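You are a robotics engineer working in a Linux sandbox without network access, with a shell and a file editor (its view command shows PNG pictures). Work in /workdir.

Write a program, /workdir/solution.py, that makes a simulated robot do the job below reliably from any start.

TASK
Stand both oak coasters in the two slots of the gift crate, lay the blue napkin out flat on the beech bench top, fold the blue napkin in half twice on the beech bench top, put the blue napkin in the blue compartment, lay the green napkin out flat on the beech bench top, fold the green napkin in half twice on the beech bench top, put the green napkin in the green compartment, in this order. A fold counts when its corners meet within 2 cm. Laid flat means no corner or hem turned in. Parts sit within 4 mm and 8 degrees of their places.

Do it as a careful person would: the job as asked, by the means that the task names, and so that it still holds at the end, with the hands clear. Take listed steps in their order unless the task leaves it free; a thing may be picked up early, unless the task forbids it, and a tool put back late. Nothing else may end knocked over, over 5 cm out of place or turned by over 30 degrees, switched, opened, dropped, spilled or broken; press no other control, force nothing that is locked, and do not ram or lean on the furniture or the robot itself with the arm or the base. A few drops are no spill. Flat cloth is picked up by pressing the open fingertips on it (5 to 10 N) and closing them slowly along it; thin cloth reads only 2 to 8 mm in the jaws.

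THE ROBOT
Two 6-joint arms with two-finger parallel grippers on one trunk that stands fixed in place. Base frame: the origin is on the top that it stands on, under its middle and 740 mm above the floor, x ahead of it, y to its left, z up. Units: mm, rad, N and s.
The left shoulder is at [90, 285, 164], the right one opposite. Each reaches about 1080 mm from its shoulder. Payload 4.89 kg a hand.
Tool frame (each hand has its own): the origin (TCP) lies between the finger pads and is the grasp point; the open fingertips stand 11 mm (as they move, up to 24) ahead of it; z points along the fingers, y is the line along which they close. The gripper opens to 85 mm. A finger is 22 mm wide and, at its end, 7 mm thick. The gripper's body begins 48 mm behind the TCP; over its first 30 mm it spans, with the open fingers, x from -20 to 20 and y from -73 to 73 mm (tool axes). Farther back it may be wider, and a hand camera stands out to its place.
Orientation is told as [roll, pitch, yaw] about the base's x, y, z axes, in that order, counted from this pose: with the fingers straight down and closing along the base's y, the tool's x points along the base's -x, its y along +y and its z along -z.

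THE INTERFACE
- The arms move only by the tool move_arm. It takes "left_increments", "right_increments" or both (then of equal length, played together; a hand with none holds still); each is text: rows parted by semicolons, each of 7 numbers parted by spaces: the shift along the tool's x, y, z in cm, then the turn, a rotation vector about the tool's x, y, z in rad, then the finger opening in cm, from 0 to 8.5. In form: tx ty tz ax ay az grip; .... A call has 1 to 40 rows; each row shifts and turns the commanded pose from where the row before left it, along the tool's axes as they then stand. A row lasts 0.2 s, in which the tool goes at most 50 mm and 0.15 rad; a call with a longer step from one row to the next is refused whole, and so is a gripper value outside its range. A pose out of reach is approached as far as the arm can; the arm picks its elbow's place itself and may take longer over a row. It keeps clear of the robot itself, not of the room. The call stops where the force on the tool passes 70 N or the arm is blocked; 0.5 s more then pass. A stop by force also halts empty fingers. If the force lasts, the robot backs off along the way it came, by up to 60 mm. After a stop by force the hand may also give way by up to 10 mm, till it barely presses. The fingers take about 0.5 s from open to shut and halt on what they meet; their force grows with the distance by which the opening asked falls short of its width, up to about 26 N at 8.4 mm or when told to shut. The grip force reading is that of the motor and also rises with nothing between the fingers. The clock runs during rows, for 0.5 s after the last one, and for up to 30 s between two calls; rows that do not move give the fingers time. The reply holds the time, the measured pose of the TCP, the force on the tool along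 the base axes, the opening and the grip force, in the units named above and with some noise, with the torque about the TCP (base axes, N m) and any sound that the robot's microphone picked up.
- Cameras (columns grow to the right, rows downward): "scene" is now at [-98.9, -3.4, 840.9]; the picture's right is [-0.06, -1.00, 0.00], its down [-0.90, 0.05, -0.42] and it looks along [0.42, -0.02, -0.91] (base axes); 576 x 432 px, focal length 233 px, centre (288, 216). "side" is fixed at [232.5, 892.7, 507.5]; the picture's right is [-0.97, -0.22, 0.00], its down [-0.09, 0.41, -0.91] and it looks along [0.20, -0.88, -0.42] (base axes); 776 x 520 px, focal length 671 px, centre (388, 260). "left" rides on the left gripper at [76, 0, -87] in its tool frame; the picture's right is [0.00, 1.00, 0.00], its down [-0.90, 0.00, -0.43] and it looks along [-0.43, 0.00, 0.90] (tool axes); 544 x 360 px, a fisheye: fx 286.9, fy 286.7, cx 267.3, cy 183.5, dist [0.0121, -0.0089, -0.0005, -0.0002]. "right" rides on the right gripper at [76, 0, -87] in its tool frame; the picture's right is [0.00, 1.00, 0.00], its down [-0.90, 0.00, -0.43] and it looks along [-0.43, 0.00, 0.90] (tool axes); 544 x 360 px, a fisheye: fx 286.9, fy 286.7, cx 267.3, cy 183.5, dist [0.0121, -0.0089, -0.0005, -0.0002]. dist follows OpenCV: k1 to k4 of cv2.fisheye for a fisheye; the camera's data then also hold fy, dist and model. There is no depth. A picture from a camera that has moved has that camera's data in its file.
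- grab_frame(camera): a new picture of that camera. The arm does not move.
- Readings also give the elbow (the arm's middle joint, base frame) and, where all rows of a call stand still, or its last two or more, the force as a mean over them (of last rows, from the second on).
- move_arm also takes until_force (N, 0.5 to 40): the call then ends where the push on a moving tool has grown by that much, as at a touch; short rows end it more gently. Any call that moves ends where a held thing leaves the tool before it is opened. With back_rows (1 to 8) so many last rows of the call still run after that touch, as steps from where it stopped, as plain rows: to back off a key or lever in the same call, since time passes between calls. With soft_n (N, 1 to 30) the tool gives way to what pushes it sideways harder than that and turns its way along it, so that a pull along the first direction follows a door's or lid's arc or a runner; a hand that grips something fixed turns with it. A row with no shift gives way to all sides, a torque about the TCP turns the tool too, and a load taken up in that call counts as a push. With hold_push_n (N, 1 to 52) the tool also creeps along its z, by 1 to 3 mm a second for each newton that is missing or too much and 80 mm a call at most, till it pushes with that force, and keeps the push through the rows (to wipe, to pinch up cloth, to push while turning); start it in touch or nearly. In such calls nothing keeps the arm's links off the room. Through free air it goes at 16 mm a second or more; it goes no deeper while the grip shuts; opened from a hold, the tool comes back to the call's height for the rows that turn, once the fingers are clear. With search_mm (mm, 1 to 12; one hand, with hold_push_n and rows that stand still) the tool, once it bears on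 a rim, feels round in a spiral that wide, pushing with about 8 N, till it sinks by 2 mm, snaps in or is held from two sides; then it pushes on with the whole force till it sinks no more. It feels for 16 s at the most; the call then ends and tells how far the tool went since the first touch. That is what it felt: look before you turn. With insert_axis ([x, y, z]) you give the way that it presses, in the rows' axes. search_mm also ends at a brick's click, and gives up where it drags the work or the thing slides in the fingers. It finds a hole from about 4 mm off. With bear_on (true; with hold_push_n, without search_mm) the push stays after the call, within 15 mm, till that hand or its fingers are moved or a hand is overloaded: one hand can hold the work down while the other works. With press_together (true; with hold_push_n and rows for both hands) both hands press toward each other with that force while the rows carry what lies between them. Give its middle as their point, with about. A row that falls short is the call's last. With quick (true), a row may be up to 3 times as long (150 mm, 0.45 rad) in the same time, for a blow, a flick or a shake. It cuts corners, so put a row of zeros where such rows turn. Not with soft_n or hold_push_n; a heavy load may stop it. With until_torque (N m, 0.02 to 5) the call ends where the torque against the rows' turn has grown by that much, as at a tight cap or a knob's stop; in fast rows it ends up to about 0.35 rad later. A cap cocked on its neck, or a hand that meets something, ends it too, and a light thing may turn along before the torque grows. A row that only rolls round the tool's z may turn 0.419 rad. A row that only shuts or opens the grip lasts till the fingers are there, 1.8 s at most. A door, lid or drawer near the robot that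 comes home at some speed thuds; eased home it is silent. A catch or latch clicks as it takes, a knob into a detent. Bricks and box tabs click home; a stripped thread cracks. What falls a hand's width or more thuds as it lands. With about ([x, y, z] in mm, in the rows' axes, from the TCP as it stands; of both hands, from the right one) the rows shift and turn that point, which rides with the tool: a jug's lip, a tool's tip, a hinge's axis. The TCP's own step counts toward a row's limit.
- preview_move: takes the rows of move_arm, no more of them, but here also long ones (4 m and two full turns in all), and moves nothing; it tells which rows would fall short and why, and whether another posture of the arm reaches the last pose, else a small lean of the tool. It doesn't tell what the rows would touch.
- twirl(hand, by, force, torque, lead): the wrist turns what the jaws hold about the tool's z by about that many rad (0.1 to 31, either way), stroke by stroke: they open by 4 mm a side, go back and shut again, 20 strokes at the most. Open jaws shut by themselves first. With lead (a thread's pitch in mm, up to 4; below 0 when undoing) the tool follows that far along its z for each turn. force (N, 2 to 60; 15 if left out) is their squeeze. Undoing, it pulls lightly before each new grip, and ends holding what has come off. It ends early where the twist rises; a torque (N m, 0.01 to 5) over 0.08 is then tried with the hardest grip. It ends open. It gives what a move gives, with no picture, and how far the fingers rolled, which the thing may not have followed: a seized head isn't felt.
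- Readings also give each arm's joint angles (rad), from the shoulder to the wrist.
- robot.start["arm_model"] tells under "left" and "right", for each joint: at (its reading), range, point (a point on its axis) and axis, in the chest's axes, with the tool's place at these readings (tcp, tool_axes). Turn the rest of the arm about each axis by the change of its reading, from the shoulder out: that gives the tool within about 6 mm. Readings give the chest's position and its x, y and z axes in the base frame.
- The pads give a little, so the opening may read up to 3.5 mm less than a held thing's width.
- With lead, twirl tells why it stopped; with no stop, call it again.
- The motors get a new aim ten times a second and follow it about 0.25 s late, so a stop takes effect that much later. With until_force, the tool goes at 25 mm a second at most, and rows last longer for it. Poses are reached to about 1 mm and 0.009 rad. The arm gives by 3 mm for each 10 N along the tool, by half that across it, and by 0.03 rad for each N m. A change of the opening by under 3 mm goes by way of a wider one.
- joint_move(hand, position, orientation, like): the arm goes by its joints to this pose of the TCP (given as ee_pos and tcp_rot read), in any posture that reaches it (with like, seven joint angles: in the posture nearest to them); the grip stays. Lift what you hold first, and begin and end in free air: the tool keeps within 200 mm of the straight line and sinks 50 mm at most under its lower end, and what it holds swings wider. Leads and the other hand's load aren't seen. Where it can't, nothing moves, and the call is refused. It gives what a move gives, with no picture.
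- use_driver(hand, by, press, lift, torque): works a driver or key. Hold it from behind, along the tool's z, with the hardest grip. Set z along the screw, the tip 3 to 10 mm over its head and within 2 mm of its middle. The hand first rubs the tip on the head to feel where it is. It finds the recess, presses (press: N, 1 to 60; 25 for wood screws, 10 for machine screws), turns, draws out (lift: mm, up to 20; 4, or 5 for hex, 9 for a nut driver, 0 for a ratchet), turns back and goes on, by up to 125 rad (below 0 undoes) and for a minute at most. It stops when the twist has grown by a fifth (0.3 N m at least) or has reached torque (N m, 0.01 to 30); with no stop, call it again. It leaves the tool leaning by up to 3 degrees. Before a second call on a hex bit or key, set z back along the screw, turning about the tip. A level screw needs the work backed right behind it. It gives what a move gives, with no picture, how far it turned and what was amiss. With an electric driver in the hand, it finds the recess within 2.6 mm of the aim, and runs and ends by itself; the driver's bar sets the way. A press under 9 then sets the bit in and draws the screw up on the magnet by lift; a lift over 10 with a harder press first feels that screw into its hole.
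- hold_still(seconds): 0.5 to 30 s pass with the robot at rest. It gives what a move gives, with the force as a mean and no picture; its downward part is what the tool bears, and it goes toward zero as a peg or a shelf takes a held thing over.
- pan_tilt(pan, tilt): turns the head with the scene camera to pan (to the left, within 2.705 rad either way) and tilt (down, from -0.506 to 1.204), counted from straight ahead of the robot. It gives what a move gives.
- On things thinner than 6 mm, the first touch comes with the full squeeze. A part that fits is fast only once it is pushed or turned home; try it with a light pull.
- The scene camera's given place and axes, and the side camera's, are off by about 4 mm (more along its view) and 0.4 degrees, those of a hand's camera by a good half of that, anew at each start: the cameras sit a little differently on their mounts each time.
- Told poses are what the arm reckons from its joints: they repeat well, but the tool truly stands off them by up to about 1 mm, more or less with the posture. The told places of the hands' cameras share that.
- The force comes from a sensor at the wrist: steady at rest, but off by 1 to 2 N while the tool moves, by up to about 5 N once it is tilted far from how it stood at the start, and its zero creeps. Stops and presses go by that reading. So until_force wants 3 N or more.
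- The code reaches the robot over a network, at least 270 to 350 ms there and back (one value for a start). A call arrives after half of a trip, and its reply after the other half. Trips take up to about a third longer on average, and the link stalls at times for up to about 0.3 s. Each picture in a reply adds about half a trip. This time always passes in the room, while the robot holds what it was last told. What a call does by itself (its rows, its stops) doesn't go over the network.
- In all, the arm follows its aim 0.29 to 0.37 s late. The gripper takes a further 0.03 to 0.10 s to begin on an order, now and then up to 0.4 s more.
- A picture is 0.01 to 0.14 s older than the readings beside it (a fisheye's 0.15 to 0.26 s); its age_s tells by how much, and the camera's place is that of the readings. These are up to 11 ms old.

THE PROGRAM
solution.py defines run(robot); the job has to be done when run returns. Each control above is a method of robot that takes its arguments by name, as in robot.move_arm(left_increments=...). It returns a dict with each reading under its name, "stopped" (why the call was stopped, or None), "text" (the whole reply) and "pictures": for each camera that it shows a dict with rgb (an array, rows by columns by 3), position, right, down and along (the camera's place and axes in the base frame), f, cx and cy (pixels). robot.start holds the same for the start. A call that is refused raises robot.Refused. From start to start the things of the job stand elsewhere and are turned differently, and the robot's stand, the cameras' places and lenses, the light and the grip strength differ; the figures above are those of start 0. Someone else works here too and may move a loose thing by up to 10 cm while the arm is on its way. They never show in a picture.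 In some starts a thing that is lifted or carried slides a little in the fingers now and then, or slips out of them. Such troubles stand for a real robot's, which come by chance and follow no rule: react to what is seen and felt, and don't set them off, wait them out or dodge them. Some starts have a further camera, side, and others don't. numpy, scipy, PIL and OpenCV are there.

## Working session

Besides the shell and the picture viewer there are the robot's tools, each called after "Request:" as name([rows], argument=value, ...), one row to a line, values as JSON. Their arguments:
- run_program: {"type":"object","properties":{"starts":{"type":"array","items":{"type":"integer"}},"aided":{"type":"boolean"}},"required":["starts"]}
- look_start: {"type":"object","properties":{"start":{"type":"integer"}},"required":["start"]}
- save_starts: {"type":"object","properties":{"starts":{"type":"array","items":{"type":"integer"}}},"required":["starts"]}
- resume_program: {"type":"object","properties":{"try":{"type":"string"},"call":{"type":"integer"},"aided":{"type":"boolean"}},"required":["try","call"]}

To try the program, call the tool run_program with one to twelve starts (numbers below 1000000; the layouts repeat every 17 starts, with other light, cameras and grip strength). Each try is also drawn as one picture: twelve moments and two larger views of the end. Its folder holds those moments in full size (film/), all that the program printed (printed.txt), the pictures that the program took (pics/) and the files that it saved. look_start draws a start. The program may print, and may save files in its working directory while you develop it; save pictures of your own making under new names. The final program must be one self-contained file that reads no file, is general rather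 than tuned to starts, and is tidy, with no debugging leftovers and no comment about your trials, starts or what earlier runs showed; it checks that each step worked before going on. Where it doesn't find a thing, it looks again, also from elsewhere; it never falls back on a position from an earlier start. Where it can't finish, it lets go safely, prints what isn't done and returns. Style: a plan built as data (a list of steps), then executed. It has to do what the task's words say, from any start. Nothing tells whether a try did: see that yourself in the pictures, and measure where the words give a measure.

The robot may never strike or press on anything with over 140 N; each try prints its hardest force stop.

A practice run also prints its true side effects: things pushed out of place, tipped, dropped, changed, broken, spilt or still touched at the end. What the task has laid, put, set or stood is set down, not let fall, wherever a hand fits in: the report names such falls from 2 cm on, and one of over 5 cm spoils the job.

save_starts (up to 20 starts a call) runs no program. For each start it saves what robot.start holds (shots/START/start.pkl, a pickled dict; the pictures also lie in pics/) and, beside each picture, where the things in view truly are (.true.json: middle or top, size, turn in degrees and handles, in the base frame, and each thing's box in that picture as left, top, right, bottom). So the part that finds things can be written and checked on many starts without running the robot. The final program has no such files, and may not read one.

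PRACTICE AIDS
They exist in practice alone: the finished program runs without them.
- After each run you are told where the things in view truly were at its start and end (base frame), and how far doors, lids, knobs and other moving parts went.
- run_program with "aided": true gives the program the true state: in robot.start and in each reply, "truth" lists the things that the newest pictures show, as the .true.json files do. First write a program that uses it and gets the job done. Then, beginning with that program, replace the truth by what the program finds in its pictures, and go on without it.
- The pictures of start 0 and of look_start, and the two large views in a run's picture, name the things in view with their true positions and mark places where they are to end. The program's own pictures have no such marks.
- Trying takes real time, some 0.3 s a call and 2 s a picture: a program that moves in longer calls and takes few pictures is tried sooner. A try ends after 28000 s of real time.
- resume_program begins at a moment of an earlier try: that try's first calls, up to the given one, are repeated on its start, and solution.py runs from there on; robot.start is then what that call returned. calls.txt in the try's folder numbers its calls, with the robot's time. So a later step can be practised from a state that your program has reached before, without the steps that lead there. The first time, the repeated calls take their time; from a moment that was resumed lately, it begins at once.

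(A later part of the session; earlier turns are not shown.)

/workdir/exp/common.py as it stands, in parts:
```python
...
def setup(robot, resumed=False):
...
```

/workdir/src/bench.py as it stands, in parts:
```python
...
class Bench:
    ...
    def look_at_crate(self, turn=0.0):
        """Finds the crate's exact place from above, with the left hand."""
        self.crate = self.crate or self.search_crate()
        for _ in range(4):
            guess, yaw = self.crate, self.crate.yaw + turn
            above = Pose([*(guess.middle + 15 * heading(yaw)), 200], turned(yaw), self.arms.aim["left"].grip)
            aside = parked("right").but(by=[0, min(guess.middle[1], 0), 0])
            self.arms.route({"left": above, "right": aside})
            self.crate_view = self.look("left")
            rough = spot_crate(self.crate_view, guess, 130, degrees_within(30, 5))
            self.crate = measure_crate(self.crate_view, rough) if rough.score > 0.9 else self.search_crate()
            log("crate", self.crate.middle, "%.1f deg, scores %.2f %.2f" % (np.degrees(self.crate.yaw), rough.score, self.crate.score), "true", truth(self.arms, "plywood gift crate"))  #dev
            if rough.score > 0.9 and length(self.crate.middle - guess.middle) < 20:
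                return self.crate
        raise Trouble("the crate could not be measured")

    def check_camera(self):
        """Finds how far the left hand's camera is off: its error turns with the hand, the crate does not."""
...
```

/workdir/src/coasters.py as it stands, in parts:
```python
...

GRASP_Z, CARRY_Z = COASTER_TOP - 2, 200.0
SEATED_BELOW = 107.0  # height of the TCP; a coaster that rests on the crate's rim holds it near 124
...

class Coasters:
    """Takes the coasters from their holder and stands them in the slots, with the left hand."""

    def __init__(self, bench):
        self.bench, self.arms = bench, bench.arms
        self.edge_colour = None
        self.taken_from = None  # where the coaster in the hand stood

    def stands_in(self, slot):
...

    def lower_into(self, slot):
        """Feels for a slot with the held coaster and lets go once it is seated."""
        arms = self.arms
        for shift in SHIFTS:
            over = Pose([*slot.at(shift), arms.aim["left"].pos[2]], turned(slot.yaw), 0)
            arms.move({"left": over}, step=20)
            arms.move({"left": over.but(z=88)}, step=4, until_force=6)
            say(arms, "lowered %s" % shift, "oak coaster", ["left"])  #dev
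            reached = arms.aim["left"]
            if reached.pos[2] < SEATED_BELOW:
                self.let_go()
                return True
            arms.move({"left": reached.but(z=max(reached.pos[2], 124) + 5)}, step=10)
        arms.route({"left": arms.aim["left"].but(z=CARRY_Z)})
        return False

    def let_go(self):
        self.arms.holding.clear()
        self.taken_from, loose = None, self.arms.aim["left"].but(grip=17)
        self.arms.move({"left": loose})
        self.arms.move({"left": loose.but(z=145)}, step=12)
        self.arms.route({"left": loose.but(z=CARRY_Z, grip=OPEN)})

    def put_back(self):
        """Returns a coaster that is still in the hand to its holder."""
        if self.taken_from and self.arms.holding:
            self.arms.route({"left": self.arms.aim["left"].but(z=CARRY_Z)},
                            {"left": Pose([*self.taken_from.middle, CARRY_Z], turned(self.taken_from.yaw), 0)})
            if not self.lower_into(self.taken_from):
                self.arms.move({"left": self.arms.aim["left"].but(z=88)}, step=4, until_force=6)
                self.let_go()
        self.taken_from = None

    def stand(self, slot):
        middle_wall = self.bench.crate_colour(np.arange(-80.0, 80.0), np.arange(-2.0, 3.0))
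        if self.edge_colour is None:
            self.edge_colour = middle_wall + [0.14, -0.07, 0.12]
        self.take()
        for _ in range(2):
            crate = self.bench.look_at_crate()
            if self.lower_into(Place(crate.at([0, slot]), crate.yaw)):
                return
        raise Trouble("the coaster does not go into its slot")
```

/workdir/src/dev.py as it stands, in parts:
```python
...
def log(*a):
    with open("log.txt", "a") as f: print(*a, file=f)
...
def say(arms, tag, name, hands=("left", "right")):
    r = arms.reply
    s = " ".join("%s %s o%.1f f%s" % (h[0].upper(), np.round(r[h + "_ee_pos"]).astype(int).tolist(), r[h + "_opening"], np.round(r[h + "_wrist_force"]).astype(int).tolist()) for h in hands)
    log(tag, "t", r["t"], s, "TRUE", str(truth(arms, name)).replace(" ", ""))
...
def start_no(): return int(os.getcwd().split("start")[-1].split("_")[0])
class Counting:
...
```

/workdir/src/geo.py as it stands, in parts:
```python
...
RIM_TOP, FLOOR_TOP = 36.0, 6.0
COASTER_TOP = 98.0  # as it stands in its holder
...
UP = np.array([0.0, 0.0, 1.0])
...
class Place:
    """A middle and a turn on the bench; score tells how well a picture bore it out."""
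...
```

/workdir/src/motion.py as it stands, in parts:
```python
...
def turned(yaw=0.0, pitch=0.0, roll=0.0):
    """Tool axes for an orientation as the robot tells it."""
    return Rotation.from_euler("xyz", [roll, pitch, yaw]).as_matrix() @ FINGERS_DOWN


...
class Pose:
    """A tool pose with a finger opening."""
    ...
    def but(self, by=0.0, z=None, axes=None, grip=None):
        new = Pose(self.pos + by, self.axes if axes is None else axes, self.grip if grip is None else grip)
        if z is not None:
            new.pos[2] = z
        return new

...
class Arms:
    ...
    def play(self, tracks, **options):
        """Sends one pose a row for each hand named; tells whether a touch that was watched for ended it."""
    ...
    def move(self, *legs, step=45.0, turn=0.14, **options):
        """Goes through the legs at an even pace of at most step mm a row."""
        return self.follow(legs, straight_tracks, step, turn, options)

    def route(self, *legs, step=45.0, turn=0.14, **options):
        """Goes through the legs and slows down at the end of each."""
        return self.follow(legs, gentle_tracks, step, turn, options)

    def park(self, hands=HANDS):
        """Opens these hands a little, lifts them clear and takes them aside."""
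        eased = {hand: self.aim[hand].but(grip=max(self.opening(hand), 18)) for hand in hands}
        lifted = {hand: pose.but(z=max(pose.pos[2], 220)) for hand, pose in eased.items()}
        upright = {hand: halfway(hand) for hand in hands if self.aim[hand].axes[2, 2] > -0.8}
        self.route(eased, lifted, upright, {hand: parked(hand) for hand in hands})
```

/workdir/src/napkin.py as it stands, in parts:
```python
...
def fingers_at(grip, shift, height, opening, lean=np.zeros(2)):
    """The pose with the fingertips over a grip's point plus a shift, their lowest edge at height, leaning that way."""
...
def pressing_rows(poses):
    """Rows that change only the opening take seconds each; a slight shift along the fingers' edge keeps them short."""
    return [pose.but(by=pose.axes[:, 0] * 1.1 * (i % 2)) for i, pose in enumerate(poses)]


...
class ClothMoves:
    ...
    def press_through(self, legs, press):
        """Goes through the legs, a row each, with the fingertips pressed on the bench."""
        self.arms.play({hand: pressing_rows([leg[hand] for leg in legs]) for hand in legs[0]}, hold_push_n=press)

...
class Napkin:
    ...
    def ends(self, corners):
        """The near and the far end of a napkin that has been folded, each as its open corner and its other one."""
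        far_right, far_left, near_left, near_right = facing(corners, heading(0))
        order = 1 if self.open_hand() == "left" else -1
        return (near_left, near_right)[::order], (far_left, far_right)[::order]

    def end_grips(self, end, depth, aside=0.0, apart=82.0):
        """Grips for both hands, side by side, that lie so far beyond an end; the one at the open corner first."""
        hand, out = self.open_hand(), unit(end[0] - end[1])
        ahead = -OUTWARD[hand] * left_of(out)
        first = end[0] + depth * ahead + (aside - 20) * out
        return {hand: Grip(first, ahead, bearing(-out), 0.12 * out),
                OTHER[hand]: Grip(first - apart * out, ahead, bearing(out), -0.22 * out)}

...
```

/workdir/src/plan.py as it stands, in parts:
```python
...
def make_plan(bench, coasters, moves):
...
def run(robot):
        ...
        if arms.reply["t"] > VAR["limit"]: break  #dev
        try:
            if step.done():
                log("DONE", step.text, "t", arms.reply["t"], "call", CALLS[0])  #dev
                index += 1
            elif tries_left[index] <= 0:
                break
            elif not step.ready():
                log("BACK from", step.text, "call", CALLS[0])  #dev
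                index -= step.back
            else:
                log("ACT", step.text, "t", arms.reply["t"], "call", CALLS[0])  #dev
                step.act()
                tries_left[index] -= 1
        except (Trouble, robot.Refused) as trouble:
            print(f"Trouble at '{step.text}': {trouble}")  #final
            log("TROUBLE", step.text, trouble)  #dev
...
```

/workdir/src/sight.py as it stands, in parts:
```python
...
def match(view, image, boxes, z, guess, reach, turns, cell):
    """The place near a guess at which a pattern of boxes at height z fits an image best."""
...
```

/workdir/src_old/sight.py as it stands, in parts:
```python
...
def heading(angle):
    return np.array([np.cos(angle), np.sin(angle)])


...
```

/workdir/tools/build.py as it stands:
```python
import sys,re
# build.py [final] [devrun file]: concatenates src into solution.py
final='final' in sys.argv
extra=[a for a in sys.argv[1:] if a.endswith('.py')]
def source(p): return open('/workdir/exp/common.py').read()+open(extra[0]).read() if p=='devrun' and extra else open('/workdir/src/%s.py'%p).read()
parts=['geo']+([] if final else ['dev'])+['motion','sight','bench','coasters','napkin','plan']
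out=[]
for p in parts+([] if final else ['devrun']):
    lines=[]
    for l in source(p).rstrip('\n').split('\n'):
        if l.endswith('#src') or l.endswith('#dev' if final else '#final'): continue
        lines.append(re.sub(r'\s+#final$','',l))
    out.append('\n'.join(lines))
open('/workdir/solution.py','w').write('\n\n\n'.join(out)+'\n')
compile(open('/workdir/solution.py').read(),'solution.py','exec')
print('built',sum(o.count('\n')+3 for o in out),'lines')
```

```bash
cd /workdir && cat tools/story.sh; for s in 132 133 134 135 136 137 138 139 140 141 142 143; do echo "== $s: $(grep -c 'left the tool' runs/056_start$s/log.txt) left-the-tool; $(grep -E 'STOP' runs/056_start$s/log.txt | cut -c1-110 | sort | uniq -c | head -4)"; done; ls runs/056_start136 runs/056_start136/snaps | head -70 | tr '\n' ' '
```

```text
#!/bin/bash
r=$1; shift
for s in "$@"; do echo "=== $s"; grep -E "^(T |stroke1|reopened|TROUBLE|behind|BACK|DONE|CRASH|halved\?|quartered\?|STOP|tip |hems \[\(|SMOOTH|STROKE)" /workdir/runs/${r}_start$s/log.txt | grep -v "held thing left" | sed -E 's/^tip .*/S/; s/^hems .*/H/; s/^SMOOTH.*/m/; s/^STROKE.*/k/; s/^(stroke1|reopened) .*TRUE \[\((\[\[.*\]\]).*/\1 \2/; s/ open [0-9. ]+$//; s/ call.*//; s/the (blue|green) napkin//; s/  +/ /g' | grep -v "^DONE \(find\|stand\|fold\)" | grep -v "^${SKIP:-zzz}" | uniq | awk '{ if (length($0)==1) printf "%s",$0; else print }' | cut -c1-120; done
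== 132: 0 left-the-tool; 
== 133: 1 left-the-tool;       1 STOP stopped in row 1 (right hand): the force on the tool passed its limit at 70 N (the readings are from afte
      1 STOP stopped in row 3 (left hand): the held thing left the tool; the commanded pose is now the measured one
== 134: 0 left-the-tool; 
== 135: 0 left-the-tool; 
== 136: 0 left-the-tool;       1 STOP stopped in row 11 (right hand): the force on the tool passed its limit at 70 N (the readings are from aft
== 137: 0 left-the-tool; 
== 138: 0 left-the-tool; 
== 139: 2 left-the-tool;       1 STOP stopped in row 3 (left hand): the held thing left the tool; the commanded pose is now the measured one
      1 STOP stopped in row 3 (right hand): the held thing left the tool; the commanded pose is now the measured one
== 140: 0 left-the-tool;       1 STOP stopped in row 1 (left hand): the arm was blocked (hand on the other arm); the commanded pose is now the 
== 141: 0 left-the-tool; 
== 142: 1 left-the-tool;       1 STOP stopped in row 12 (left hand): the arm was blocked (hand on the other arm); the commanded pose is now the
      1 STOP stopped in row 3 (left hand): the held thing left the tool; the commanded pose is now the measured one
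== 143: 0 left-the-tool;       3 STOP stopped in row 12 (left hand): the arm was blocked (hand on the other arm); the commanded pose is now the
runs/056_start136: calls.txt film film.png log.txt pics printed.txt snaps solution.py  runs/056_start136/snaps: 001_searchcrate_scene.json 001_searchcrate_scene.png 002_lookatcrate_left.json 002_lookatcrate_left.png 003_lookatcrate_left.json 003_lookatcrate_left.png 004_lookatcrate_left.json 004_lookatcrate_left.png 005_lookfor_left.json 005_lookfor_left.png 006_lookfor_left.json 006_lookfor_left.png 007_lookatcrate_left.json 007_lookatcrate_left.png 008_lookatcrate_left.json 008_lookatcrate_left.png 009_lookatcrate_left.json 009_lookatcrate_left.png 010_lookfor_left.json 010_lookfor_left.png 011_lookfor_left.json 011_lookfor_left.png 012_lookatcrate_left.json 012_lookatcrate_left.png 013_lookatcrate_left.json 013_lookatcrate_left.png 014_lookatcrate_left.json 014_lookatcrate_left.png 015_notebackgrounds_left.json 015_notebackgrounds_left.png 016_notebackgrounds_right.json 016_notebackgrounds_right.png 017_lookat_right.json 017_lookat_right.png 018_scan_left.json 018_scan_left.png 019_scan_left.json 019_scan_left.png 020_scan_left.json 020_scan_left.png 021_scan_left.json 021_scan_left.png 022_scan_left.json 022_scan_left.png 023_scan_left.json 023_scan_left.png 024_lookat_left.json 024_lookat_left.png 025_lookat_left.json 025_lookat_left.png 026_lookat_left.json 026_lookat_left.png 027_lookat_left.json 027_lookat_left.png 028_lookat_left.json 028_lookat_left.png 029_lookat_left.json 029_lookat_left.png 030_lookat_left.json 
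```

```bash
cd /workdir && for s in 132 133 135 136 138 139 140 141 142 143; do SKIP='T\|stroke1\|reopened\|behind\|halved\|quartered' tools/story.sh 056 $s | tr '\n' '|' | sed 's/DONE lay out flat t/F/g; s/DONE put in its compartment t/STOWED/g; s/DONE look the bench over t/go/; s/BACK from/B/g; s/fold in half again/f2/g; s/fold in half/f1/g; s/put in its compartment/st/g; s/stopped in row//g; s/; the commanded pose is now the//g' | cut -c1-520; echo; done
```

```text
=== 132|go 222.0|SHmkmHmF 495.7|STOWED 624.3|SHmkmF 815.8|B f2|H|

=== 133|go 160.8|SHmF 310.9|STOWED 437.2|SHmF 577.2|STOP  1 (right hand): the force on the tool passed its limit at 70 N (the readings are from after the stop|B f2|HSHSH|

=== 135|go 124.8|SHmkmSHmkmHmkmSH|

=== 136|go 136.7|SHmkmHmkF 419.5|STOP  11 (right hand): the force on the tool passed its limit at 70 N (the readings are from after the sto|B f2|HmF 547.0|STOWED 672.5|SHmF 919.0|

=== 138|go 123.5|SHmF 269.7|B f2|HSHmF 633.1|B f1|HSH|

=== 139|go 120.9|SHmkmF 317.6|STOWED 445.8|SHmHmkmF 729.0|STOWED 855.3|

=== 140|go 577.6|SHmF 723.4|B f2|SSTOP  1 (left hand): the arm was blocked (hand on the other arm) measured |S|

=== 141|go 213.4|SHmF 357.2|STOWED 480.3|SHmF 627.9|STOWED 752.5|

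=== 142|go 275.8|SHmkmF 467.0|B st|SHmkmF 787.4|B f2|SSTOP  12 (left hand): the arm was blocked (hand on the other arm) measured|

=== 143|go 188.9|SHmkmHmF 477.9|B f2|SSTOP  12 (left hand): the arm was blocked (hand on the other arm) measured|SSTOP  12 (left hand): the arm was blocked (hand on the other arm) measured|SSTOP  12 (left hand): the arm was blocked (hand on the other arm) measured|S|
```

```bash
cd /workdir && cat src/sight.py
```

```text
from geo import *  #src
# ---------------------------------------------------------------- seeing cloth

WOOD_TINT = np.array([0.22, 0.0, -0.34])


def white_balance(view):
    """Gains for red, green and blue that give the wood in a picture its usual colour."""
    logs = np.log(view.rgb.reshape(-1, 3) + 4.0)
    tints = logs - logs[:, 1:2]
    wood = (tints[:, 0] > 0.02) & (tints[:, 2] < -0.08) & (logs[:, 1] > np.percentile(logs[:, 1], 40)) & (logs.max(1) < np.log(254))
    return np.exp(WOOD_TINT - np.median(tints[wood], axis=0)) if wood.mean() > 0.05 else None


def log_colours(view):
    """Brightness, redness and blueness as logarithms, counted from those of the bench."""
    r, g, b = cv2.split(np.log(cv2.GaussianBlur(view.rgb.astype(np.float32), (0, 0), 0.6) + 4))
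    colours = np.dstack([g, r - g, b - g])
    wood = colours[(r - b > 0.35) & (r - b < 1.0) & (r - g > 0.1) & (r - g < 0.36) & (g > np.percentile(g, 40))]
    return colours - np.median(wood if len(wood) > 500 else colours.reshape(-1, 3), axis=0)


def colour_mask(view, colour, zoom=1):
    """Where a picture, enlarged by zoom, shows blue or green."""
    smooth = cv2.GaussianBlur(view.rgb.astype(np.float32), (0, 0), 0.7)
    r, g, b = cv2.split(cv2.resize(smooth, None, fx=zoom, fy=zoom, interpolation=cv2.INTER_LINEAR))
    if colour == "blue":
        mask = (b > 1.1 * r + 4) & (b > 1.03 * g + 2)
    else:
        mask = (g > r + 2) & (g > 1.12 * b + 3)
    return cv2.morphologyEx(mask.astype(np.uint8), cv2.MORPH_OPEN, np.ones((3, 3), np.uint8))


def contours_of(mask):
    contours, _ = cv2.findContours(mask, cv2.RETR_EXTERNAL, cv2.CHAIN_APPROX_NONE)
    return [contour for contour in contours if len(contour) > 40]


# A convex corner of an outline; doubt is near 0 for a crisp right angle.
Corner = namedtuple("Corner", "index tip inward doubt")


class Outline:
    """The edge of a cloth on the bench, counter-clockwise in steps of 2 mm."""

    def __init__(self, points):
        if cross(points, np.roll(points, -1, 0)).sum() < 0:
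            points = points[::-1]
        for _ in range(2):
            points = (np.roll(points, 1, 0) + points + np.roll(points, -1, 0)) / 3
        ring = np.vstack([points, points[:1]])
        way = np.r_[0, np.cumsum(np.linalg.norm(np.diff(ring, axis=0), axis=1))]
        marks = np.arange(0, way[-1], 2.0)
        self.points = np.stack([np.interp(marks, way, ring[:, k]) for k in range(2)], 1)
        self.polygon = self.points.astype(np.float32)
        moments = cv2.moments(self.polygon)
        self.area = moments["m00"]
        self.middle = np.array([moments["m10"], moments["m01"]]) / max(self.area, 1e-9)

    def stretch(self, first, last):
        count = len(self.points)
        return self.points[(first + np.arange((last - first) % count + 1)) % count]

    def depth(self, point):
        """How far a point lies inside (negative: outside)."""
        return cv2.pointPolygonTest(self.polygon, (float(point[0]), float(point[1])), True)

    def box(self):
        """The corners, counter-clockwise, of the smallest rectangle round it."""
        corners = cv2.boxPoints(cv2.minAreaRect(self.polygon)).astype(float)
        return corners if cross(corners[1] - corners[0], corners[2] - corners[1]) > 0 else corners[::-1]

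    def quad(self):
        """The corners, counter-clockwise, where lines through its four sides meet."""
        corners = self.box()
        for _ in range(2):
            lines = []
            for a, b in sides(corners):
                along, off = (self.points - a) @ (b - a) / length(b - a) ** 2, cross(unit(b - a), self.points - a)
                side = (along > 0.14) & (along < 0.86) & (off < 35)
                if side.sum() < 8:
                    return self.box()
                lines.append(fit_line(self.points[side])[:2])
            corners = np.array([meeting(*lines[k - 1], *lines[k]) for k in range(4)])
        return corners

    def tips(self):
        """The corners of its quad, each moved to where the edges beside it truly run."""
        corners, found = self.quad(), []
        for before, corner, after in zip(np.roll(corners, 1, 0), corners, np.roll(corners, -1, 0)):
            ways = np.array([unit(before - corner), unit(after - corner)])
            local = ((self.points - corner) @ np.linalg.pinv(ways)).T
            beside = [off[(along > 8) & (along < 32) & (np.abs(off) < 13)] for off, along in (local, local[::-1])]
            found.append(corner + [np.median(offs) if len(offs) else 0.0 for offs in beside] @ ways)
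        return np.array(found)

    def dents(self, corners):
        """For each side of a quad, how far the cloth falls short of it at the worst, its corners included."""
        return np.array([max(-self.depth(point) for point in np.linspace(a, b, 15)) for a, b in sides(corners)])

    def corners(self):
        p = self.points
        back, on = np.roll(p, 9, 0) - p, np.roll(p, -9, 0) - p
        angles = np.arctan2(cross(on, back), (on * back).sum(1)) % (2 * np.pi)
        sharpest = angles <= ndimage.minimum_filter1d(angles, 17, mode="wrap")
        found = []
        for i in np.nonzero(sharpest & (angles < np.radians(145)))[0]:
            a, u, rough_a = fit_line(self.stretch(i - 16, i - 3)[::-1])
            b, v, rough_b = fit_line(self.stretch(i + 3, i + 16))
            if abs(cross(u, v)) > 0.2:
                meet = meeting(a, u, b, v)
                blunt = np.linalg.norm(self.stretch(i - 4, i + 4) - meet, axis=1).min()
                skew = abs(np.degrees(np.arccos(u @ v)) - 88)
                doubt = skew / 12 + (max(blunt - 2, 0) + 2 * (rough_a + rough_b)) / 2.5
                found.append(Corner(i, meet if blunt < 6 else p[i], unit(u + v), doubt))
        return found

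    def hems(self):
        """Stretches from corner to corner that may be a whole hem, each with the doubt that it is one."""
        corners, found = self.corners(), []
        for a in corners:
            for b in corners:
                span = length(b.tip - a.tip)
                if SIDE - 55 < span < SIDE + 13:
                    bow = np.abs(cross(unit(b.tip - a.tip), self.stretch(a.index, b.index) - a.tip)).max()
                    better, worse = sorted([a.doubt, b.doubt])
                    found.append((better + min(worse, 6) / 2 + bow / 8 + max(SIDE - 5 - span, 0) / 15, a.tip, b.tip))
        return found


def patches(view, mask, colour, z):
    """Outlines of the parts of a colour mask, at twice the picture's size, that lie at height z; teal is not blue."""
    blueness, found = log_colours(view)[..., 2], []
    for contour in contours_of(mask):
        filled = cv2.drawContours(np.zeros_like(mask), [contour], 0, 1, -1)[::2, ::2] > 0
        points = view.on_level((contour[:, 0] - 0.5) / 2, z)
        if filled.any() and np.abs(points).max() < 1200 and (colour != "blue" or np.median(blueness[filled]) > 0.41):
            found.append(Outline(points))
    return [outline for outline in found if outline.area > 2500]


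def silhouette(view, backdrop, colour):
    """Where a hanging napkin may be: its colour, or, as grazing light bleaches it, a change from the backdrop."""
    rows, columns = np.indices(view.rgb.shape[:2])
    source = backdrop.project(view.pos + 1500 * view.rays(np.stack([columns, rows], -1))).astype(np.float32)
    before = cv2.remap(backdrop.rgb, source, None, cv2.INTER_LINEAR, borderMode=cv2.BORDER_REPLICATE)
    before, now = (np.log(cv2.GaussianBlur(rgb.astype(np.float32), (0, 0), 0.7) + 12) for rgb in (before, view.rgb))
    coloured = colour_mask(view, colour) > 0
    now -= np.median((now - before)[~coloured & (before.max(-1) < np.log(250))], axis=0)
    near = np.ones((3, 3), np.uint8)
    change = np.maximum(cv2.erode(before, near) - now, now - cv2.dilate(before, near)).max(-1)
    changed = (change > 0.16) & (ndimage.distance_transform_edt(~coloured) < 45)
    mask = cv2.morphologyEx((changed | coloured).astype(np.uint8), cv2.MORPH_CLOSE, np.ones((5, 7), np.uint8))
    return cv2.dilate(mask, np.ones((3, 9), np.uint8))


def carve(shots):
    """The points that all silhouettes allow, counted from the hold and in axes that turn with the holding hand."""
    span = np.arange(-135.0, 136.0, 3.0)
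    cells = grid(span, span, -np.arange(90.0, 360.0, 3.0))
    points = cells.reshape(-1, 3)
    left = np.arange(len(points))
    for view, mask, hold, yaw in shots:
        pixels = np.round(view.project(hold + points[left] @ spin(yaw).T)).astype(int)
        pixels = np.clip(pixels, 0, np.array(mask.shape[::-1]) - 1)
        left = left[mask[pixels[:, 1], pixels[:, 0]] > 0]
    solid = np.zeros(len(points), bool)
    solid[left] = True
    labels, count = ndimage.label(solid.reshape(cells.shape[:3]), np.ones((3, 3, 3)))
    return points[labels.ravel() == 1 + np.bincount(labels.ravel())[1:].argmax()] if count else points[:0]


# ---------------------------------------------------------------- seeing the crate and the coasters

def mirrored(*boxes):
    """Boxes (x, y, length, width, weight) together with their mirror images in both axes."""
    return [(sx * x, sy * y, *rest) for x, y, *rest in boxes for sx in (1, -1) for sy in (1, -1)]


FLOOR_PATTERN = [box for colour, own in (("green", np.array([1, 0])), ("blue", np.array([0, 1]))) for box in (
    (0, COMPARTMENT_Y[colour], 150, 150, own / 150 ** 2), (0, COMPARTMENT_Y[colour], 220, 216, -own / 220 ** 2 / 2))]
BLOCK_PATTERN = mirrored((65.5, SLOT_Y, 37, 11.7, 1 / 1200), (65.5, SLOT_Y, 47, 21.7, -1 / 2830),
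                         (87, 110, 6, 160, -1 / 4800), (87, 110, 14, 160, 1 / 11200))
EDGE_PATTERN = [(-2.5, 0, 86, 10, 1.6 / 860), (-2.5, 0, 98, 22, -0.6 / 860)]  # its far chamfer is out of sight


def draw_pattern(boxes, half, cell):
    """The sum of weighted boxes as an array that is centred on the origin."""
    marks = [np.arange(-n, n + 1) * cell for n in np.ceil(half / cell)]
    pattern = 0.0
    for x, y, long, wide, weight in boxes:
        cover = [np.clip((size / 2 - np.abs(m - mid)) / cell + 0.5, 0, 1)
                 for m, mid, size in zip(marks, (x, y), (long, wide))]
        pattern = pattern + np.outer(*cover)[..., None] * np.atleast_1d(weight) * cell ** 2
    return pattern.astype(np.float32)


def peak(values, index):
    """The place of a maximum between samples."""
    if not 0 < index < len(values) - 1:
        return float(index)
    before, top, after = values[index - 1:index + 2]
    return index + 0.5 * (before - after) / min(before - 2 * top + after, -1e-9)


def match(view, image, boxes, z, guess, reach, turns, cell):
    """The place near a guess at which a pattern of boxes at height z fits an image best."""
    half = np.max([(abs(x) + long / 2, abs(y) + wide / 2) for x, y, long, wide, _ in boxes], axis=0)
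    pattern = draw_pattern(boxes, half, cell)
    steps = np.ceil(np.broadcast_to(reach, 2) / cell)
    points = grid(*[np.arange(-n, n + 1) * cell for n in np.ceil(half / cell) + steps])
    found = []
    for turn in turns:
        frame = Place(guess.middle, guess.yaw + turn)
        scores = cv2.matchTemplate(view.sample(image, frame.at(points), z), pattern, cv2.TM_CCORR)
        i, j = np.unravel_index(scores.argmax(), scores.shape)
        shift = (np.array([peak(scores[:, j], i), peak(scores[i], j)]) - steps) * cell
        found.append(Place(frame.at(shift), frame.yaw, float(scores[i, j])))
    scores = np.array([place.score for place in found])
    best = found[scores.argmax()]
    turn = np.interp(peak(scores, scores.argmax()), range(len(turns)), turns)
    return Place(best.middle, guess.yaw + turn, best.score)


def spot_crate(view, guess, reach, turns):
    """The crate's rough place, by the colours of its two compartments."""
    floors = np.dstack([colour_mask(view, colour) for colour in ("green", "blue")]).astype(np.float32)
    return match(view, floors, FLOOR_PATTERN, (RIM_TOP + FLOOR_TOP) / 2, guess, reach, turns, 5.0)


def measure_crate(view, guess):
    """The crate's exact place, by the pale blocks at the ends of its slots and by its dark rim."""
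    brightness = np.clip(log_colours(view)[..., 0], -0.9, 0.0)
    rough = match(view, brightness, BLOCK_PATTERN, RIM_TOP, guess, (25, 11), degrees_within(9, 1.5), 1.5)
    return match(view, brightness, BLOCK_PATTERN, RIM_TOP, rough, 3, degrees_within(1.2, 0.4), 0.5)


def find_edge(view, likeness, guess, reach, turns):
    """The top edge of an upright coaster, given how much each pixel looks like it."""
    rough = match(view, likeness, EDGE_PATTERN, COASTER_TOP, guess, reach, turns, 2.5)
    return match(view, likeness, EDGE_PATTERN, COASTER_TOP, rough, 6, degrees_within(6, 1.5), 0.8)
```

```bash
cd /workdir && for s in 132 133 136 138 139 140 141 142 143; do echo "== $s"; grep -E -A4 "^stroke1" runs/056_start$s/log.txt | grep -E "^(stroke1|reopened|pinched|STOP|T raised)" | sed -E 's/TRUE \[\((\[\[.*\]\]).*/\1/' | cut -c1-330; done
```

```text
== 132
stroke1 t 537.9 L [142, 57, 27] o3.5 f[0, 0, 3] R [145, -35, 28] o1.9 f[1, 2, 2] [[140,74,3],[345,73,1],[346,72,1],[128,72,1]]
reopened t 540.3 L [123, 56, 28] o40.0 f[0, 0, 0] R [125, -34, 30] o40.3 f[0, 0, -1] [[118,73,3],[346,72,1],[348,72,1],[106,70,1]]
pinched t 545.6 L [142, 56, 27] o3.2 f[0, -3, 1] R [144, -33, 28] o2.9 f[1, 2, 3] [[141,73,3],[346,73,1],[348,72,1],[131,68,1]]
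T raised [[199,71,44],[201,74,57],[348,72,1],[347,73,1]] gap 157 open 3.2 2.9
stroke1 t 858.4 L [141, 58, 27] o9.6 f[-2, 0, 2] R [144, -34, 28] o2.4 f[1, 0, 1] [[345,74,1],[125,72,1],[138,76,4],[348,71,15]]
reopened t 861.0 L [122, 56, 29] o40.0 f[0, 0, 0] R [126, -34, 30] o40.0 f[1, 0, -1] [[345,74,1],[102,69,1],[109,73,4],[348,71,15]]
pinched t 865.6 L [141, 56, 26] o8.0 f[-5, 5, 31] R [145, -34, 27] o3.5 f[-2, -2, 17] [[345,74,1],[133,69,0],[139,72,7],[347,71,15]]
T raised [[187,70,50],[200,73,63],[345,74,1],[348,71,15]] gap 165 open 8.0 2.4
== 133
stroke1 t 353.8 R [139, -59, 27] o4.0 f[-1, 1, 4] L [138, 34, 27] o3.6 f[-1, 0, 3] [[134,-68,1],[130,-67,0],[349,-74,2],[348,-72,3]]
reopened t 356.4 R [120, -57, 29] o40.0 f[0, 0, -1] L [119, 33, 30] o40.4 f[0, 1, -1] [[112,-70,2],[109,-70,1],[350,-74,2],[350,-72,3]]
pinched t 361.0 R [139, -58, 26] o4.4 f[-4, -3, 28] L [139, 33, 26] o4.0 f[-4, 5, 25] [[139,-68,1],[129,-70,1],[351,-74,2],[350,-72,3]]
T raised [[201,-73,44],[200,-72,53],[354,-74,2],[353,-72,3]] gap 162 open 3.6 4.4
stroke1 t 618.2 L [141, 55, 27] o3.2 f[-1, -2, 4] R [143, -36, 28] o4.4 f[0, 2, 2] [[349,75,1],[129,72,1],[140,68,1],[350,72,3]]
reopened t 620.6 L [121, 55, 29] o40.0 f[0, 1, 0] R [124, -37, 29] o40.4 f[0, 1, -1] [[350,75,1],[108,69,1],[116,68,2],[352,72,3]]
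pinched t 625.8 L [140, 56, 26] o3.2 f[-4, 3, 25] R [143, -36, 27] o3.2 f[1, 4, 5] [[351,75,1],[132,68,0],[141,68,2],[352,72,3]]
STOP stopped in row 1 (right hand): the force on the tool passed its limit at 70 N (the readings are from after the stop); the commanded pose is now the measured one
== 136
stroke1 t 461.0 L [142, 59, 27] o4.1 f[0, -1, 2] R [141, -34, 27] o2.4 f[1, 1, 4] [[351,70,1],[132,75,0],[135,77,1],[343,71,11]]
reopened t 463.6 L [122, 58, 29] o40.1 f[1, 0, 0] R [122, -32, 30] o40.1 f[2, 0, 1] [[353,70,1],[110,72,1],[111,75,1],[345,71,11]]
STOP stopped in row 11 (right hand): the force on the tool passed its limit at 70 N (the readings are from after the stop); the commanded pose is now the measured one
stroke1 t 590.1 R [139, -58, 27] o2.4 f[2, 0, 3] L [141, 36, 27] o0.0 f[0, 0, 6] [[345,-77,2],[138,-69,4],[138,-69,0],[341,-77,1]]
reopened t 592.7 R [121, -56, 29] o40.3 f[2, 0, 0] L [121, 34, 31] o40.1 f[0, 0, 0] [[345,-77,2],[116,-69,7],[118,-71,2],[341,-77,1]]
pinched t 597.3 R [139, -56, 26] o9.1 f[0, 1, 10] L [140, 33, 27] o7.9 f[-2, 0, 9] [[345,-77,2],[136,-69,16],[136,-71,4],[341,-77,1]]
T raised [[199,-68,55],[199,-71,71],[341,-77,1],[345,-77,2]] gap 162 open 1.9 9.1
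== 138
stroke1 t 311.4 L [143, 57, 27] o2.0 f[0, -4, 6] R [143, -33, 28] o2.0 f[0, 4, 2] [[352,72,9],[352,75,1],[131,70,0],[136,72,1]]
reopened t 314.0 L [123, 58, 30] o40.4 f[0, 0, 0] R [123, -34, 30] o40.4 f[0, 1, 0] [[354,72,9],[353,76,1],[117,65,1],[118,71,3]]
pinched t 319.4 L [142, 58, 26] o2.4 f[0, -3, 6] R [142, -34, 26] o2.4 f[-2, 0, 11] [[351,76,9],[351,78,1],[134,63,0],[143,70,1]]
T raised [[155,15,1],[203,69,55],[351,79,1],[350,77,9]] gap 206 open 2.4 2.4
== 139
stroke1 t 361.5 R [141, -57, 27] o2.9 f[-1, 1, 0] L [142, 35, 28] o3.2 f[0, -4, 8] [[140,-72,13],[127,-74,1],[348,-69,1],[354,-73,1]]
reopened t 364.0 R [122, -55, 28] o40.3 f[-1, -1, 0] L [123, 35, 30] o40.0 f[0, -1, 0] [[119,-71,5],[109,-74,1],[350,-69,1],[355,-73,1]]
pinched t 368.6 R [141, -56, 26] o2.9 f[-7, -8, 36] L [143, 35, 27] o3.5 f[0, -2, 10] [[141,-72,12],[132,-71,1],[350,-70,1],[355,-74,1]]
T raised [[195,-70,49],[203,-72,67],[356,-70,1],[360,-75,1]] gap 172 open 3.5 2.9
stroke1 t 773.4 R [142, -58, 26] o2.9 f[0, 4, 12] L [144, 34, 28] o3.5 f[-4, 6, 35] [[353,-73,1],[141,-57,2],[141,-71,12],[353,-75,2]]
reopened t 776.0 R [122, -57, 29] o40.0 f[-1, 0, -2] L [123, 34, 31] o40.0 f[1, 0, 0] [[356,-74,1],[125,-59,6],[123,-71,7],[356,-75,2]]
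pinched t 780.5 R [142, -57, 26] o2.9 f[-4, -3, 22] L [143, 32, 27] o3.2 f[-3, 3, 28] [[354,-74,1],[142,-60,1],[142,-70,8],[354,-76,2]]
T raised [[202,-60,57],[203,-71,64],[359,-74,1],[358,-76,2]] gap 168 open 3.2 2.9
== 140
stroke1 t 766.9 R [143, -58, 26] o2.3 f[-5, -8, 31] L [144, 35, 27] o2.9 f[-3, 7, 32] [[143,-74,1],[133,-75,0],[347,-71,1],[349,-74,10]]
reopened t 769.5 R [123, -56, 30] o40.3 f[-1, 0, 0] L [125, 34, 32] o40.3 f[0, 2, -1] [[119,-74,2],[112,-75,1],[348,-71,1],[349,-74,10]]
pinched t 774.1 R [143, -57, 27] o3.9 f[-1, 1, 3] L [143, 34, 27] o5.7 f[1, 1, 5] [[144,-72,7],[139,-75,1],[348,-71,1],[349,-74,10]]
T raised [[200,-70,45],[205,-72,61],[348,-71,1],[349,-74,10]] gap 155 open 2.3 2.9
== 141
stroke1 t 399.8 R [145, -57, 26] o2.1 f[-6, -7, 38] L [146, 35, 27] o2.9 f[-3, 5, 26] [[135,-74,1],[105,-65,1],[348,-69,1],[352,-74,7]]
reopened t 402.4 R [125, -56, 30] o39.5 f[1, 1, 0] L [126, 35, 31] o40.1 f[0, 0, 0] [[117,-73,2],[101,-67,1],[348,-69,1],[352,-74,7]]
pinched t 406.9 R [143, -56, 26] o4.4 f[-1, 1, 5] L [145, 34, 27] o3.6 f[-2, 2, 16] [[144,-63,20],[138,-68,0],[348,-69,1],[352,-74,7]]
T raised [[199,-67,47],[207,-64,75],[348,-69,1],[352,-74,7]] gap 160 open 3.6 3.6
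stroke1 t 670.9 R [143, -56, 27] o2.1 f[0, 1, 2] L [143, 38, 27] o3.2 f[-3, 6, 32] [[350,-74,1],[106,-66,1],[134,-72,1],[355,-70,1]]
reopened t 673.4 R [124, -54, 29] o40.1 f[0, 1, 0] L [124, 36, 30] o40.5 f[0, -1, -1] [[351,-74,1],[100,-65,1],[123,-72,2],[357,-70,1]]
pinched t 678.5 R [143, -54, 27] o4.4 f[-1, 2, 10] L [143, 36, 27] o3.2 f[-3, 3, 25] [[351,-75,1],[142,-66,0],[145,-64,21],[357,-71,1]]
T raised [[201,-62,47],[205,-65,75],[354,-75,1],[360,-71,1]] gap 172 open 3.6 2.1
== 142
stroke1 t 509.1 R [143, -59, 27] o3.2 f[-1, 2, 2] L [143, 33, 27] o2.9 f[-1, -1, 3] [[141,-77,1],[133,-75,0],[353,-75,1],[354,-72,4]]
reopened t 511.7 R [122, -58, 29] o40.3 f[0, 0, 0] L [123, 32, 30] o39.7 f[-1, 1, -1] [[115,-74,1],[114,-73,1],[354,-75,1],[355,-73,4]]
pinched t 516.2 R [142, -57, 26] o3.5 f[-2, 1, 16] L [142, 31, 26] o3.5 f[-4, 3, 17] [[142,-71,1],[135,-70,0],[354,-75,1],[355,-72,4]]
T raised [[197,-68,46],[203,-72,55],[354,-75,1],[354,-73,4]] gap 163 open 3.5 3.2
stroke1 t 829.1 L [141, 58, 26] o9.9 f[-2, 0, 6] R [143, -35, 27] o2.3 f[-1, 1, 6] [[348,72,1],[128,71,1],[136,73,5],[349,74,3]]
reopened t 831.6 L [120, 56, 29] o40.3 f[-2, 1, 0] R [124, -34, 31] o40.3 f[0, 0, 1] [[348,72,1],[110,65,1],[112,70,5],[349,75,3]]
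pinched t 836.2 L [139, 58, 26] o2.3 f[-2, 2, 0] R [143, -33, 26] o6.1 f[-1, 2, 7] [[348,72,1],[130,59,1],[139,69,8],[349,75,3]]
T raised [[193,57,49],[201,68,63],[348,73,1],[349,75,3]] gap 164 open 2.3 2.3
== 143
stroke1 t 519.6 L [142, 56, 27] o1.9 f[-1, -3, 1] R [143, -36, 28] o2.2 f[0, 4, 2] [[131,63,1],[132,74,2],[343,76,2],[347,71,1]]
reopened t 522.1 L [122, 54, 30] o40.0 f[0, 1, 1] R [124, -35, 29] o40.0 f[0, 0, -1] [[110,63,1],[109,72,2],[343,77,1],[348,72,1]]
pinched t 527.3 L [142, 54, 26] o3.0 f[-4, 2, 23] R [143, -35, 27] o3.3 f[-1, 4, 15] [[142,61,0],[142,69,15],[343,78,2],[348,73,1]]
T raised [[202,62,55],[202,71,69],[348,73,1],[345,78,2]] gap 161 open 3.0 3.3
```

```bash
cd /workdir && head -c 1500 runs/056_start136/calls.txt; echo; grep -n -i -E "70 N|stopped" runs/056_start136/calls.txt | cut -c1-400 | head; cat runs/056_start136/printed.txt | head
```

```text
1 0.2 s grab_frame
2 6.7 s move_arm
3 7.0 s grab_frame
4 13.4 s move_arm
5 13.7 s grab_frame
6 16.1 s move_arm
7 16.4 s grab_frame
8 20.2 s move_arm
9 20.5 s grab_frame
10 22.9 s move_arm
11 23.2 s grab_frame
12 25.1 s move_arm
13 27.6 s move_arm
14 29.2 s move_arm
15 31.0 s move_arm
16 32.8 s move_arm
17 36.0 s move_arm
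18 36.3 s grab_frame
19 38.1 s move_arm
20 44.7 s move_arm
21 46.0 s move_arm
22 48.0 s move_arm
23 49.6 s move_arm
24 51.2 s move_arm
25 51.5 s grab_frame
26 53.7 s move_arm
27 54.0 s grab_frame
28 57.9 s move_arm
29 58.2 s grab_frame
30 60.6 s move_arm
31 60.9 s grab_frame
32 62.8 s move_arm
33 65.3 s move_arm
34 66.7 s move_arm
35 68.5 s move_arm
36 70.2 s move_arm
37 73.6 s move_arm
38 73.9 s grab_frame
39 75.8 s move_arm
40 80.8 s move_arm
41 82.0 s move_arm
42 83.2 s move_arm
43 84.7 s move_arm
44 85.9 s move_arm
45 87.1 s move_arm
46 88.6 s move_arm
47 89.7 s move_arm
48 90.9 s move_arm
49 92.4 s move_arm
50 93.6 s move_arm
51 94.7 s move_arm
52 96.3 s move_arm
53 97.5 s move_arm
54 98.7 s move_arm
55 100.3 s move_arm
56 101.5 s move_arm
57 102.6 s move_arm
58 104.2 s move_arm
59 105.4 s move_arm
60 106.5 s move_arm
61 109.6 s move_arm
62 111.0 s move_arm
63 113.0 s move_arm
64 114.5 s move_arm
65 116.3 s move_arm
66 116.7 s grab_frame
67 118.9 s move_arm
68 119.3 s grab_frame
69 124.4 s move_arm
70 124.7 s grab_frame
71 127.1 s move_arm
72 131.3 s move_arm
73 131.6 s grab_frame
74 134.1 s move_arm
75 136.7 s move_arm
76 139.1 s move_arm
77 139.4 s gra
Not done: fold the green napkin in half; fold the green napkin in half again; put the green napkin in its compartment
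```

```bash
cd /workdir && cat > tools/coast.py <<'E'
import re,glob,sys,numpy as np
rows=[]
for d in sorted(glob.glob('runs/%s_start*'%sys.argv[1])):
    L=open(d+'/log.txt').read().split('\n'); out=[]; fresh=False
    for i,l in enumerate(L):
        if l.startswith('crate'):
            m=re.match(r'crate \[\s*(\S+)\s+(\S+?)\s*\] (\S+) deg.*true \[\(\[(\S+), (\S+), \S+\], (\S+),',l)
            if m: cr=[float(x) for x in m.groups()]
        if l.startswith('grasp'): fresh=True
        if l.startswith('lowered') and fresh:
            fresh=False
            p=np.array(eval(re.search(r'L (\[.*?\])',l).group(1)),float); T=eval(l.split('TRUE ')[1])
            c=min(T,key=lambda t:np.linalg.norm(np.array(t[0][:2])-p[:2]))
            out.append('hand %+.0f %+.0f yaw %.0f | crate %+.1f %+.1f %+.1f'%(c[0][0]-p[0],c[0][1]-p[1],c[1],cr[0]-cr[3],cr[1]-cr[4],cr[2]-cr[5]))
    print(d[-3:],' || '.join(out),'| tries',sum(l.startswith('lowered') for l in L))
E
python3 tools/coast.py 056; cat exp/common.py | head -60
```

```text
132 hand +3 +0 yaw 0 | crate +0.5 +0.0 +0.2 || hand +2 +0 yaw 0 | crate +0.9 +0.2 +0.3 | tries 27
133 hand +4 -1 yaw 0 | crate +2.6 +0.3 -0.1 || hand +1 +0 yaw 0 | crate +2.2 +0.4 +0.2 | tries 14
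134 hand +2 +0 yaw 0 | crate -0.2 -0.7 +0.1 || hand +6 +1 yaw 1 | crate -0.4 -0.2 -0.2 | tries 56
135 hand +0 +0 yaw 0 | crate -0.1 +0.4 -0.0 || hand +0 +0 yaw 0 | crate -0.2 +0.0 +0.1 | tries 6
136 hand -2 +0 yaw 0 | crate +1.5 -0.2 +0.2 || hand +3 +0 yaw 0 | crate +1.5 -0.3 +0.2 | tries 9
137 hand +0 +0 yaw 0 | crate +0.9 -1.3 +0.0 | tries 3
138 hand +1 +0 yaw 0 | crate +0.7 +0.1 +0.0 || hand +1 -1 yaw 0 | crate +0.7 -0.1 +0.1 | tries 4
139 hand +0 +0 yaw 0 | crate -0.4 +0.2 +0.2 || hand +3 +0 yaw 0 | crate -0.4 +0.5 +0.3 | tries 4
140 hand +0 +0 yaw 0 | crate +1.7 +1.9 +0.5 || hand +1 +0 yaw 0 | crate +2.0 +1.5 +0.5 || hand +2 +0 yaw 0 | crate +1.9 +1.6 +0.5 || hand +0 +0 yaw 0 | crate +2.1 +1.3 +0.5 | tries 88
141 hand +2 +0 yaw 0 | crate +1.2 +1.1 +0.1 || hand +2 +0 yaw 0 | crate +1.2 +1.3 +0.2 | tries 27
142 hand +4 +0 yaw 0 | crate -0.2 -0.8 -0.0 || hand +4 +0 yaw 0 | crate +0.1 -0.5 +0.1 | tries 41
143 hand +4 +0 yaw 0 | crate +1.3 +1.1 +0.2 || hand +1 +0 yaw 0 | crate +1.1 +0.9 +0.2 | tries 19
def run_no(): return int(os.getcwd().split("/")[-1].split("_")[0])
def true_open(arms):
    t = truth(arms, COLOUR[0]); return t[0][1] if t else 0
def setup(robot, resumed=False):
    arms = Arms(robot); bench = Bench(arms); moves = ClothMoves(bench); coasters = Coasters(bench)
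    nap = Napkin(moves, "blue")
    if resumed:
        LAST[0] = robot.start
        c = things(robot.start, "plywood gift crate")[0]
        bench.crate = Place(c["centre"][:2], 0.0); nap.handled = True
    def act(text, f, look=True):
        log("ACT", text, "napkin t", arms.reply["t"], "call", CALLS[0])
        try: f()
        except (Trouble, robot.Refused) as e:
            log("TROUBLE", e); let_go(arms, coasters, moves)
        nap.outline = None
        if look: nap.seen()
    return arms, bench, moves, nap, act
def true_corners(arms):
    return np.array(things(LAST[0], COLOUR[0])[0]["own_corners"], float)
def peek(arms, holder, tag):
    other = OTHER[holder]; s = OUTWARD[other]; p = arms.aim[holder].fingertips()
    arms.route({other: Pose([p[0] + 70, p[1] + 170 * s, 200], turned(-1.9 * s, -0.6), OPEN)})
    shot(arms, tag, [other])
    arms.route({other: parked(other)})
def gap_now(arms):
    t = things(LAST[0], COLOUR[0])
    if not t: return -1
    c = np.array(t[0]["own_corners"], float); return max(length(p - q) for p in c for q in c)
```

```bash
cd /workdir && cp src/coasters.py src_old/coasters_056.py && cp src/napkin.py src_old/napkin_056.py && python3 - <<'E'
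import re
p='src/coasters.py'; s=open(p).read()
a=s.index('GRASP_Z, CARRY_Z'); b=s.index('class Coasters')
s=s[:a]+'''GRASP_Z, CARRY_Z = COASTER_TOP - 2, 225.0
FOOT = 88.0  # how far the held coaster's bottom edge lies ahead of the TCP, unless it has slid in the fingers
# The way into a slot, one corner first: the bottom edge's shift along the slot, its height over the rim, and its tilt.
WAY_IN = [(-5, 5, 0.3), (-0.5, -5, 0.1), (0, -12, 0), (0, -36, 0)]


'''+s[b:]
a=s.index('    def lower_into'); b=s.index('    def let_go')
s=s[:a]+'''    def lower_into(self, slot, offset):
        """Feels for a slot with a corner of the held coaster, rights it there and lets go once it is seated."""
        arms, clear = self.arms, 40.0

        def at(shift, along, height, tilt):
            axes = turned(slot.yaw, tilt)
            return {"left": Pose(np.r_[slot.at(shift + [along, 0]), RIM_TOP + height] - FOOT * axes[:, 2], axes, 0)}

        arms.route(at(np.zeros(2), -5, arms.aim["left"].pos[2] - FOOT - RIM_TOP, 0.3))
        for aside in offset + 1.3 * np.array([0, -1, 1, -2, 2]):
            for along in (-1, -4, 2, -7, 5):
                shift = np.array([along, aside])
                arms.move(at(shift, -5, clear, 0.3), step=20)
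                arms.move(*[at(shift, *point) for point in WAY_IN], step=4, turn=0.05, until_force=6)
                reached = arms.aim["left"].pos[2] + FOOT * arms.aim["left"].axes[2, 2] - RIM_TOP
                say(arms, "lowered %s to %.1f" % (shift, reached), "oak coaster", ["left"])  #dev
                if reached < -9:
                    self.let_go()
                    return True
                clear = max(reached + 5, 18)
                arms.move(*[at(shift, *point) for point in [*WAY_IN[::-1], (-5, clear, 0.3)] if point[1] > reached], step=10)
                if reached > 8:
                    break
        arms.route({"left": arms.aim["left"].but(z=CARRY_Z, axes=turned(slot.yaw))})
        return False

'''+s[b:]
a=s.index('    def put_back'); b=s.index('    def stand(')
s=s[:a]+'''    def put_back(self):
        """Returns a coaster that is still in the hand to its holder."""
        if self.taken_from and self.arms.holding:
            over = Pose([*self.taken_from.middle, CARRY_Z], turned(self.taken_from.yaw), 0)
            self.arms.route({"left": self.arms.aim["left"].but(z=CARRY_Z)}, {"left": over}, {"left": over.but(z=155)})
            self.arms.move({"left": over.but(z=GRASP_Z - 6)}, step=4, until_force=6)
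            self.let_go()
        self.taken_from = None

'''+s[b:]
s=s.replace('''        for _ in range(2):
            crate = self.bench.look_at_crate()
            if self.lower_into(Place(crate.at([0, slot]), crate.yaw)):''','''        for offset in (0, 0.65, -0.4):
            crate = self.bench.look_at_crate()
            if self.lower_into(Place(crate.at([0, slot]), crate.yaw), offset):''')
open(p,'w').write(s)
p='src/sight.py'; s=open(p).read()
s=s.replace("EDGE_PATTERN = [(-2.5, 0, 86, 10, 1.6 / 860), (-2.5, 0, 98, 22, -0.6 / 860)]","EDGE_PATTERN = [(-4, 0, 86, 10, 1.6 / 860), (-4, 0, 98, 22, -0.6 / 860)]")
open(p,'w').write(s)
p='src/bench.py'; s=open(p).read()
s=s.replace("15 * heading(yaw)), 200]","15 * heading(yaw)), 208]")
open(p,'w').write(s)
E
cat > exp/e57.py <<'E'
def run(robot):
    robot = Counting(robot)
    arms, bench, moves, nap, act = setup(robot); coasters = Coasters(bench)
    plan = make_plan(bench, coasters, moves)
    try:
        bench.check_camera()
        for step in plan[1:3]:
            for _ in range(3):
                if step.done() : break
                try: step.act()
                except Trouble as e: log("TROUBLE", e); let_go(arms, coasters, moves)
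            log("DONE", step.text, arms.reply["t"])
        arms.park()
        nap.held_side = np.array([0, 1.0 if start_no() % 2 else -1.0])
        near, far = nap.ends(np.array([[350, -62.], [350, 62], [98, 62], [98, -62]]))
        grips = nap.end_grips(near, 25); opening = 40.0
        def at(height, gap=opening, drop=0.0):
            lean = drop / (max(gap, 12) + 7)
            return {hand: fingers_at(grip, grip.inward * (opening - gap) / 2, height, gap, -grip.inward * lean) for hand, grip in grips.items()}
        def f(tag): log("F", tag, " ".join("%s z%.1f %s" % (h[0], arms.reply[h + "_ee_pos"][2], np.round(arms.reply[h + "_wrist_force"]).astype(int).tolist()) for h in grips))
        arms.route(at(125), at(18))
        for k in range(9):
            try:
                arms.move(at(12), step=8); arms.move(at(3), step=5)
                v = k % 3
                gaps = list(np.linspace(opening, 0, 9)) + [0] * 2
                if v == 0:
                    moves.press_through([at(3, g) for g in [opening] * 7 + gaps], 8); f("old")
                    continue
                moves.press_through([at(3)] * 7, 8); f("settled")
                off = {h: arms.aim[h].pos[2] - p.pos[2] for h, p in at(0).items()}
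                legs = [{h: p.but(by=UP * off[h] + 2.5 * p.axes[:, 2]) for h, p in at(0, g).items()} for g in [opening] + gaps]
                if v == 1:
                    arms.play({h: pressing_rows([l[h] for l in legs]) for h in grips}); f("whole")
                else:
                    for a, b in ((0, 2), (2, 6), (6, 8), (8, 12)):
                        arms.play({h: pressing_rows([l[h] for l in legs[a:b]]) for h in grips}); f("part%d" % b)
            except Trouble as e: log("TROUBLE", k, str(e)[:60])
        arms.park()
    except Exception: log("CRASH", traceback.format_exc()[-900:])
E
python3 tools/build.py exp/e57.py
```

```text
built 1663 lines
```

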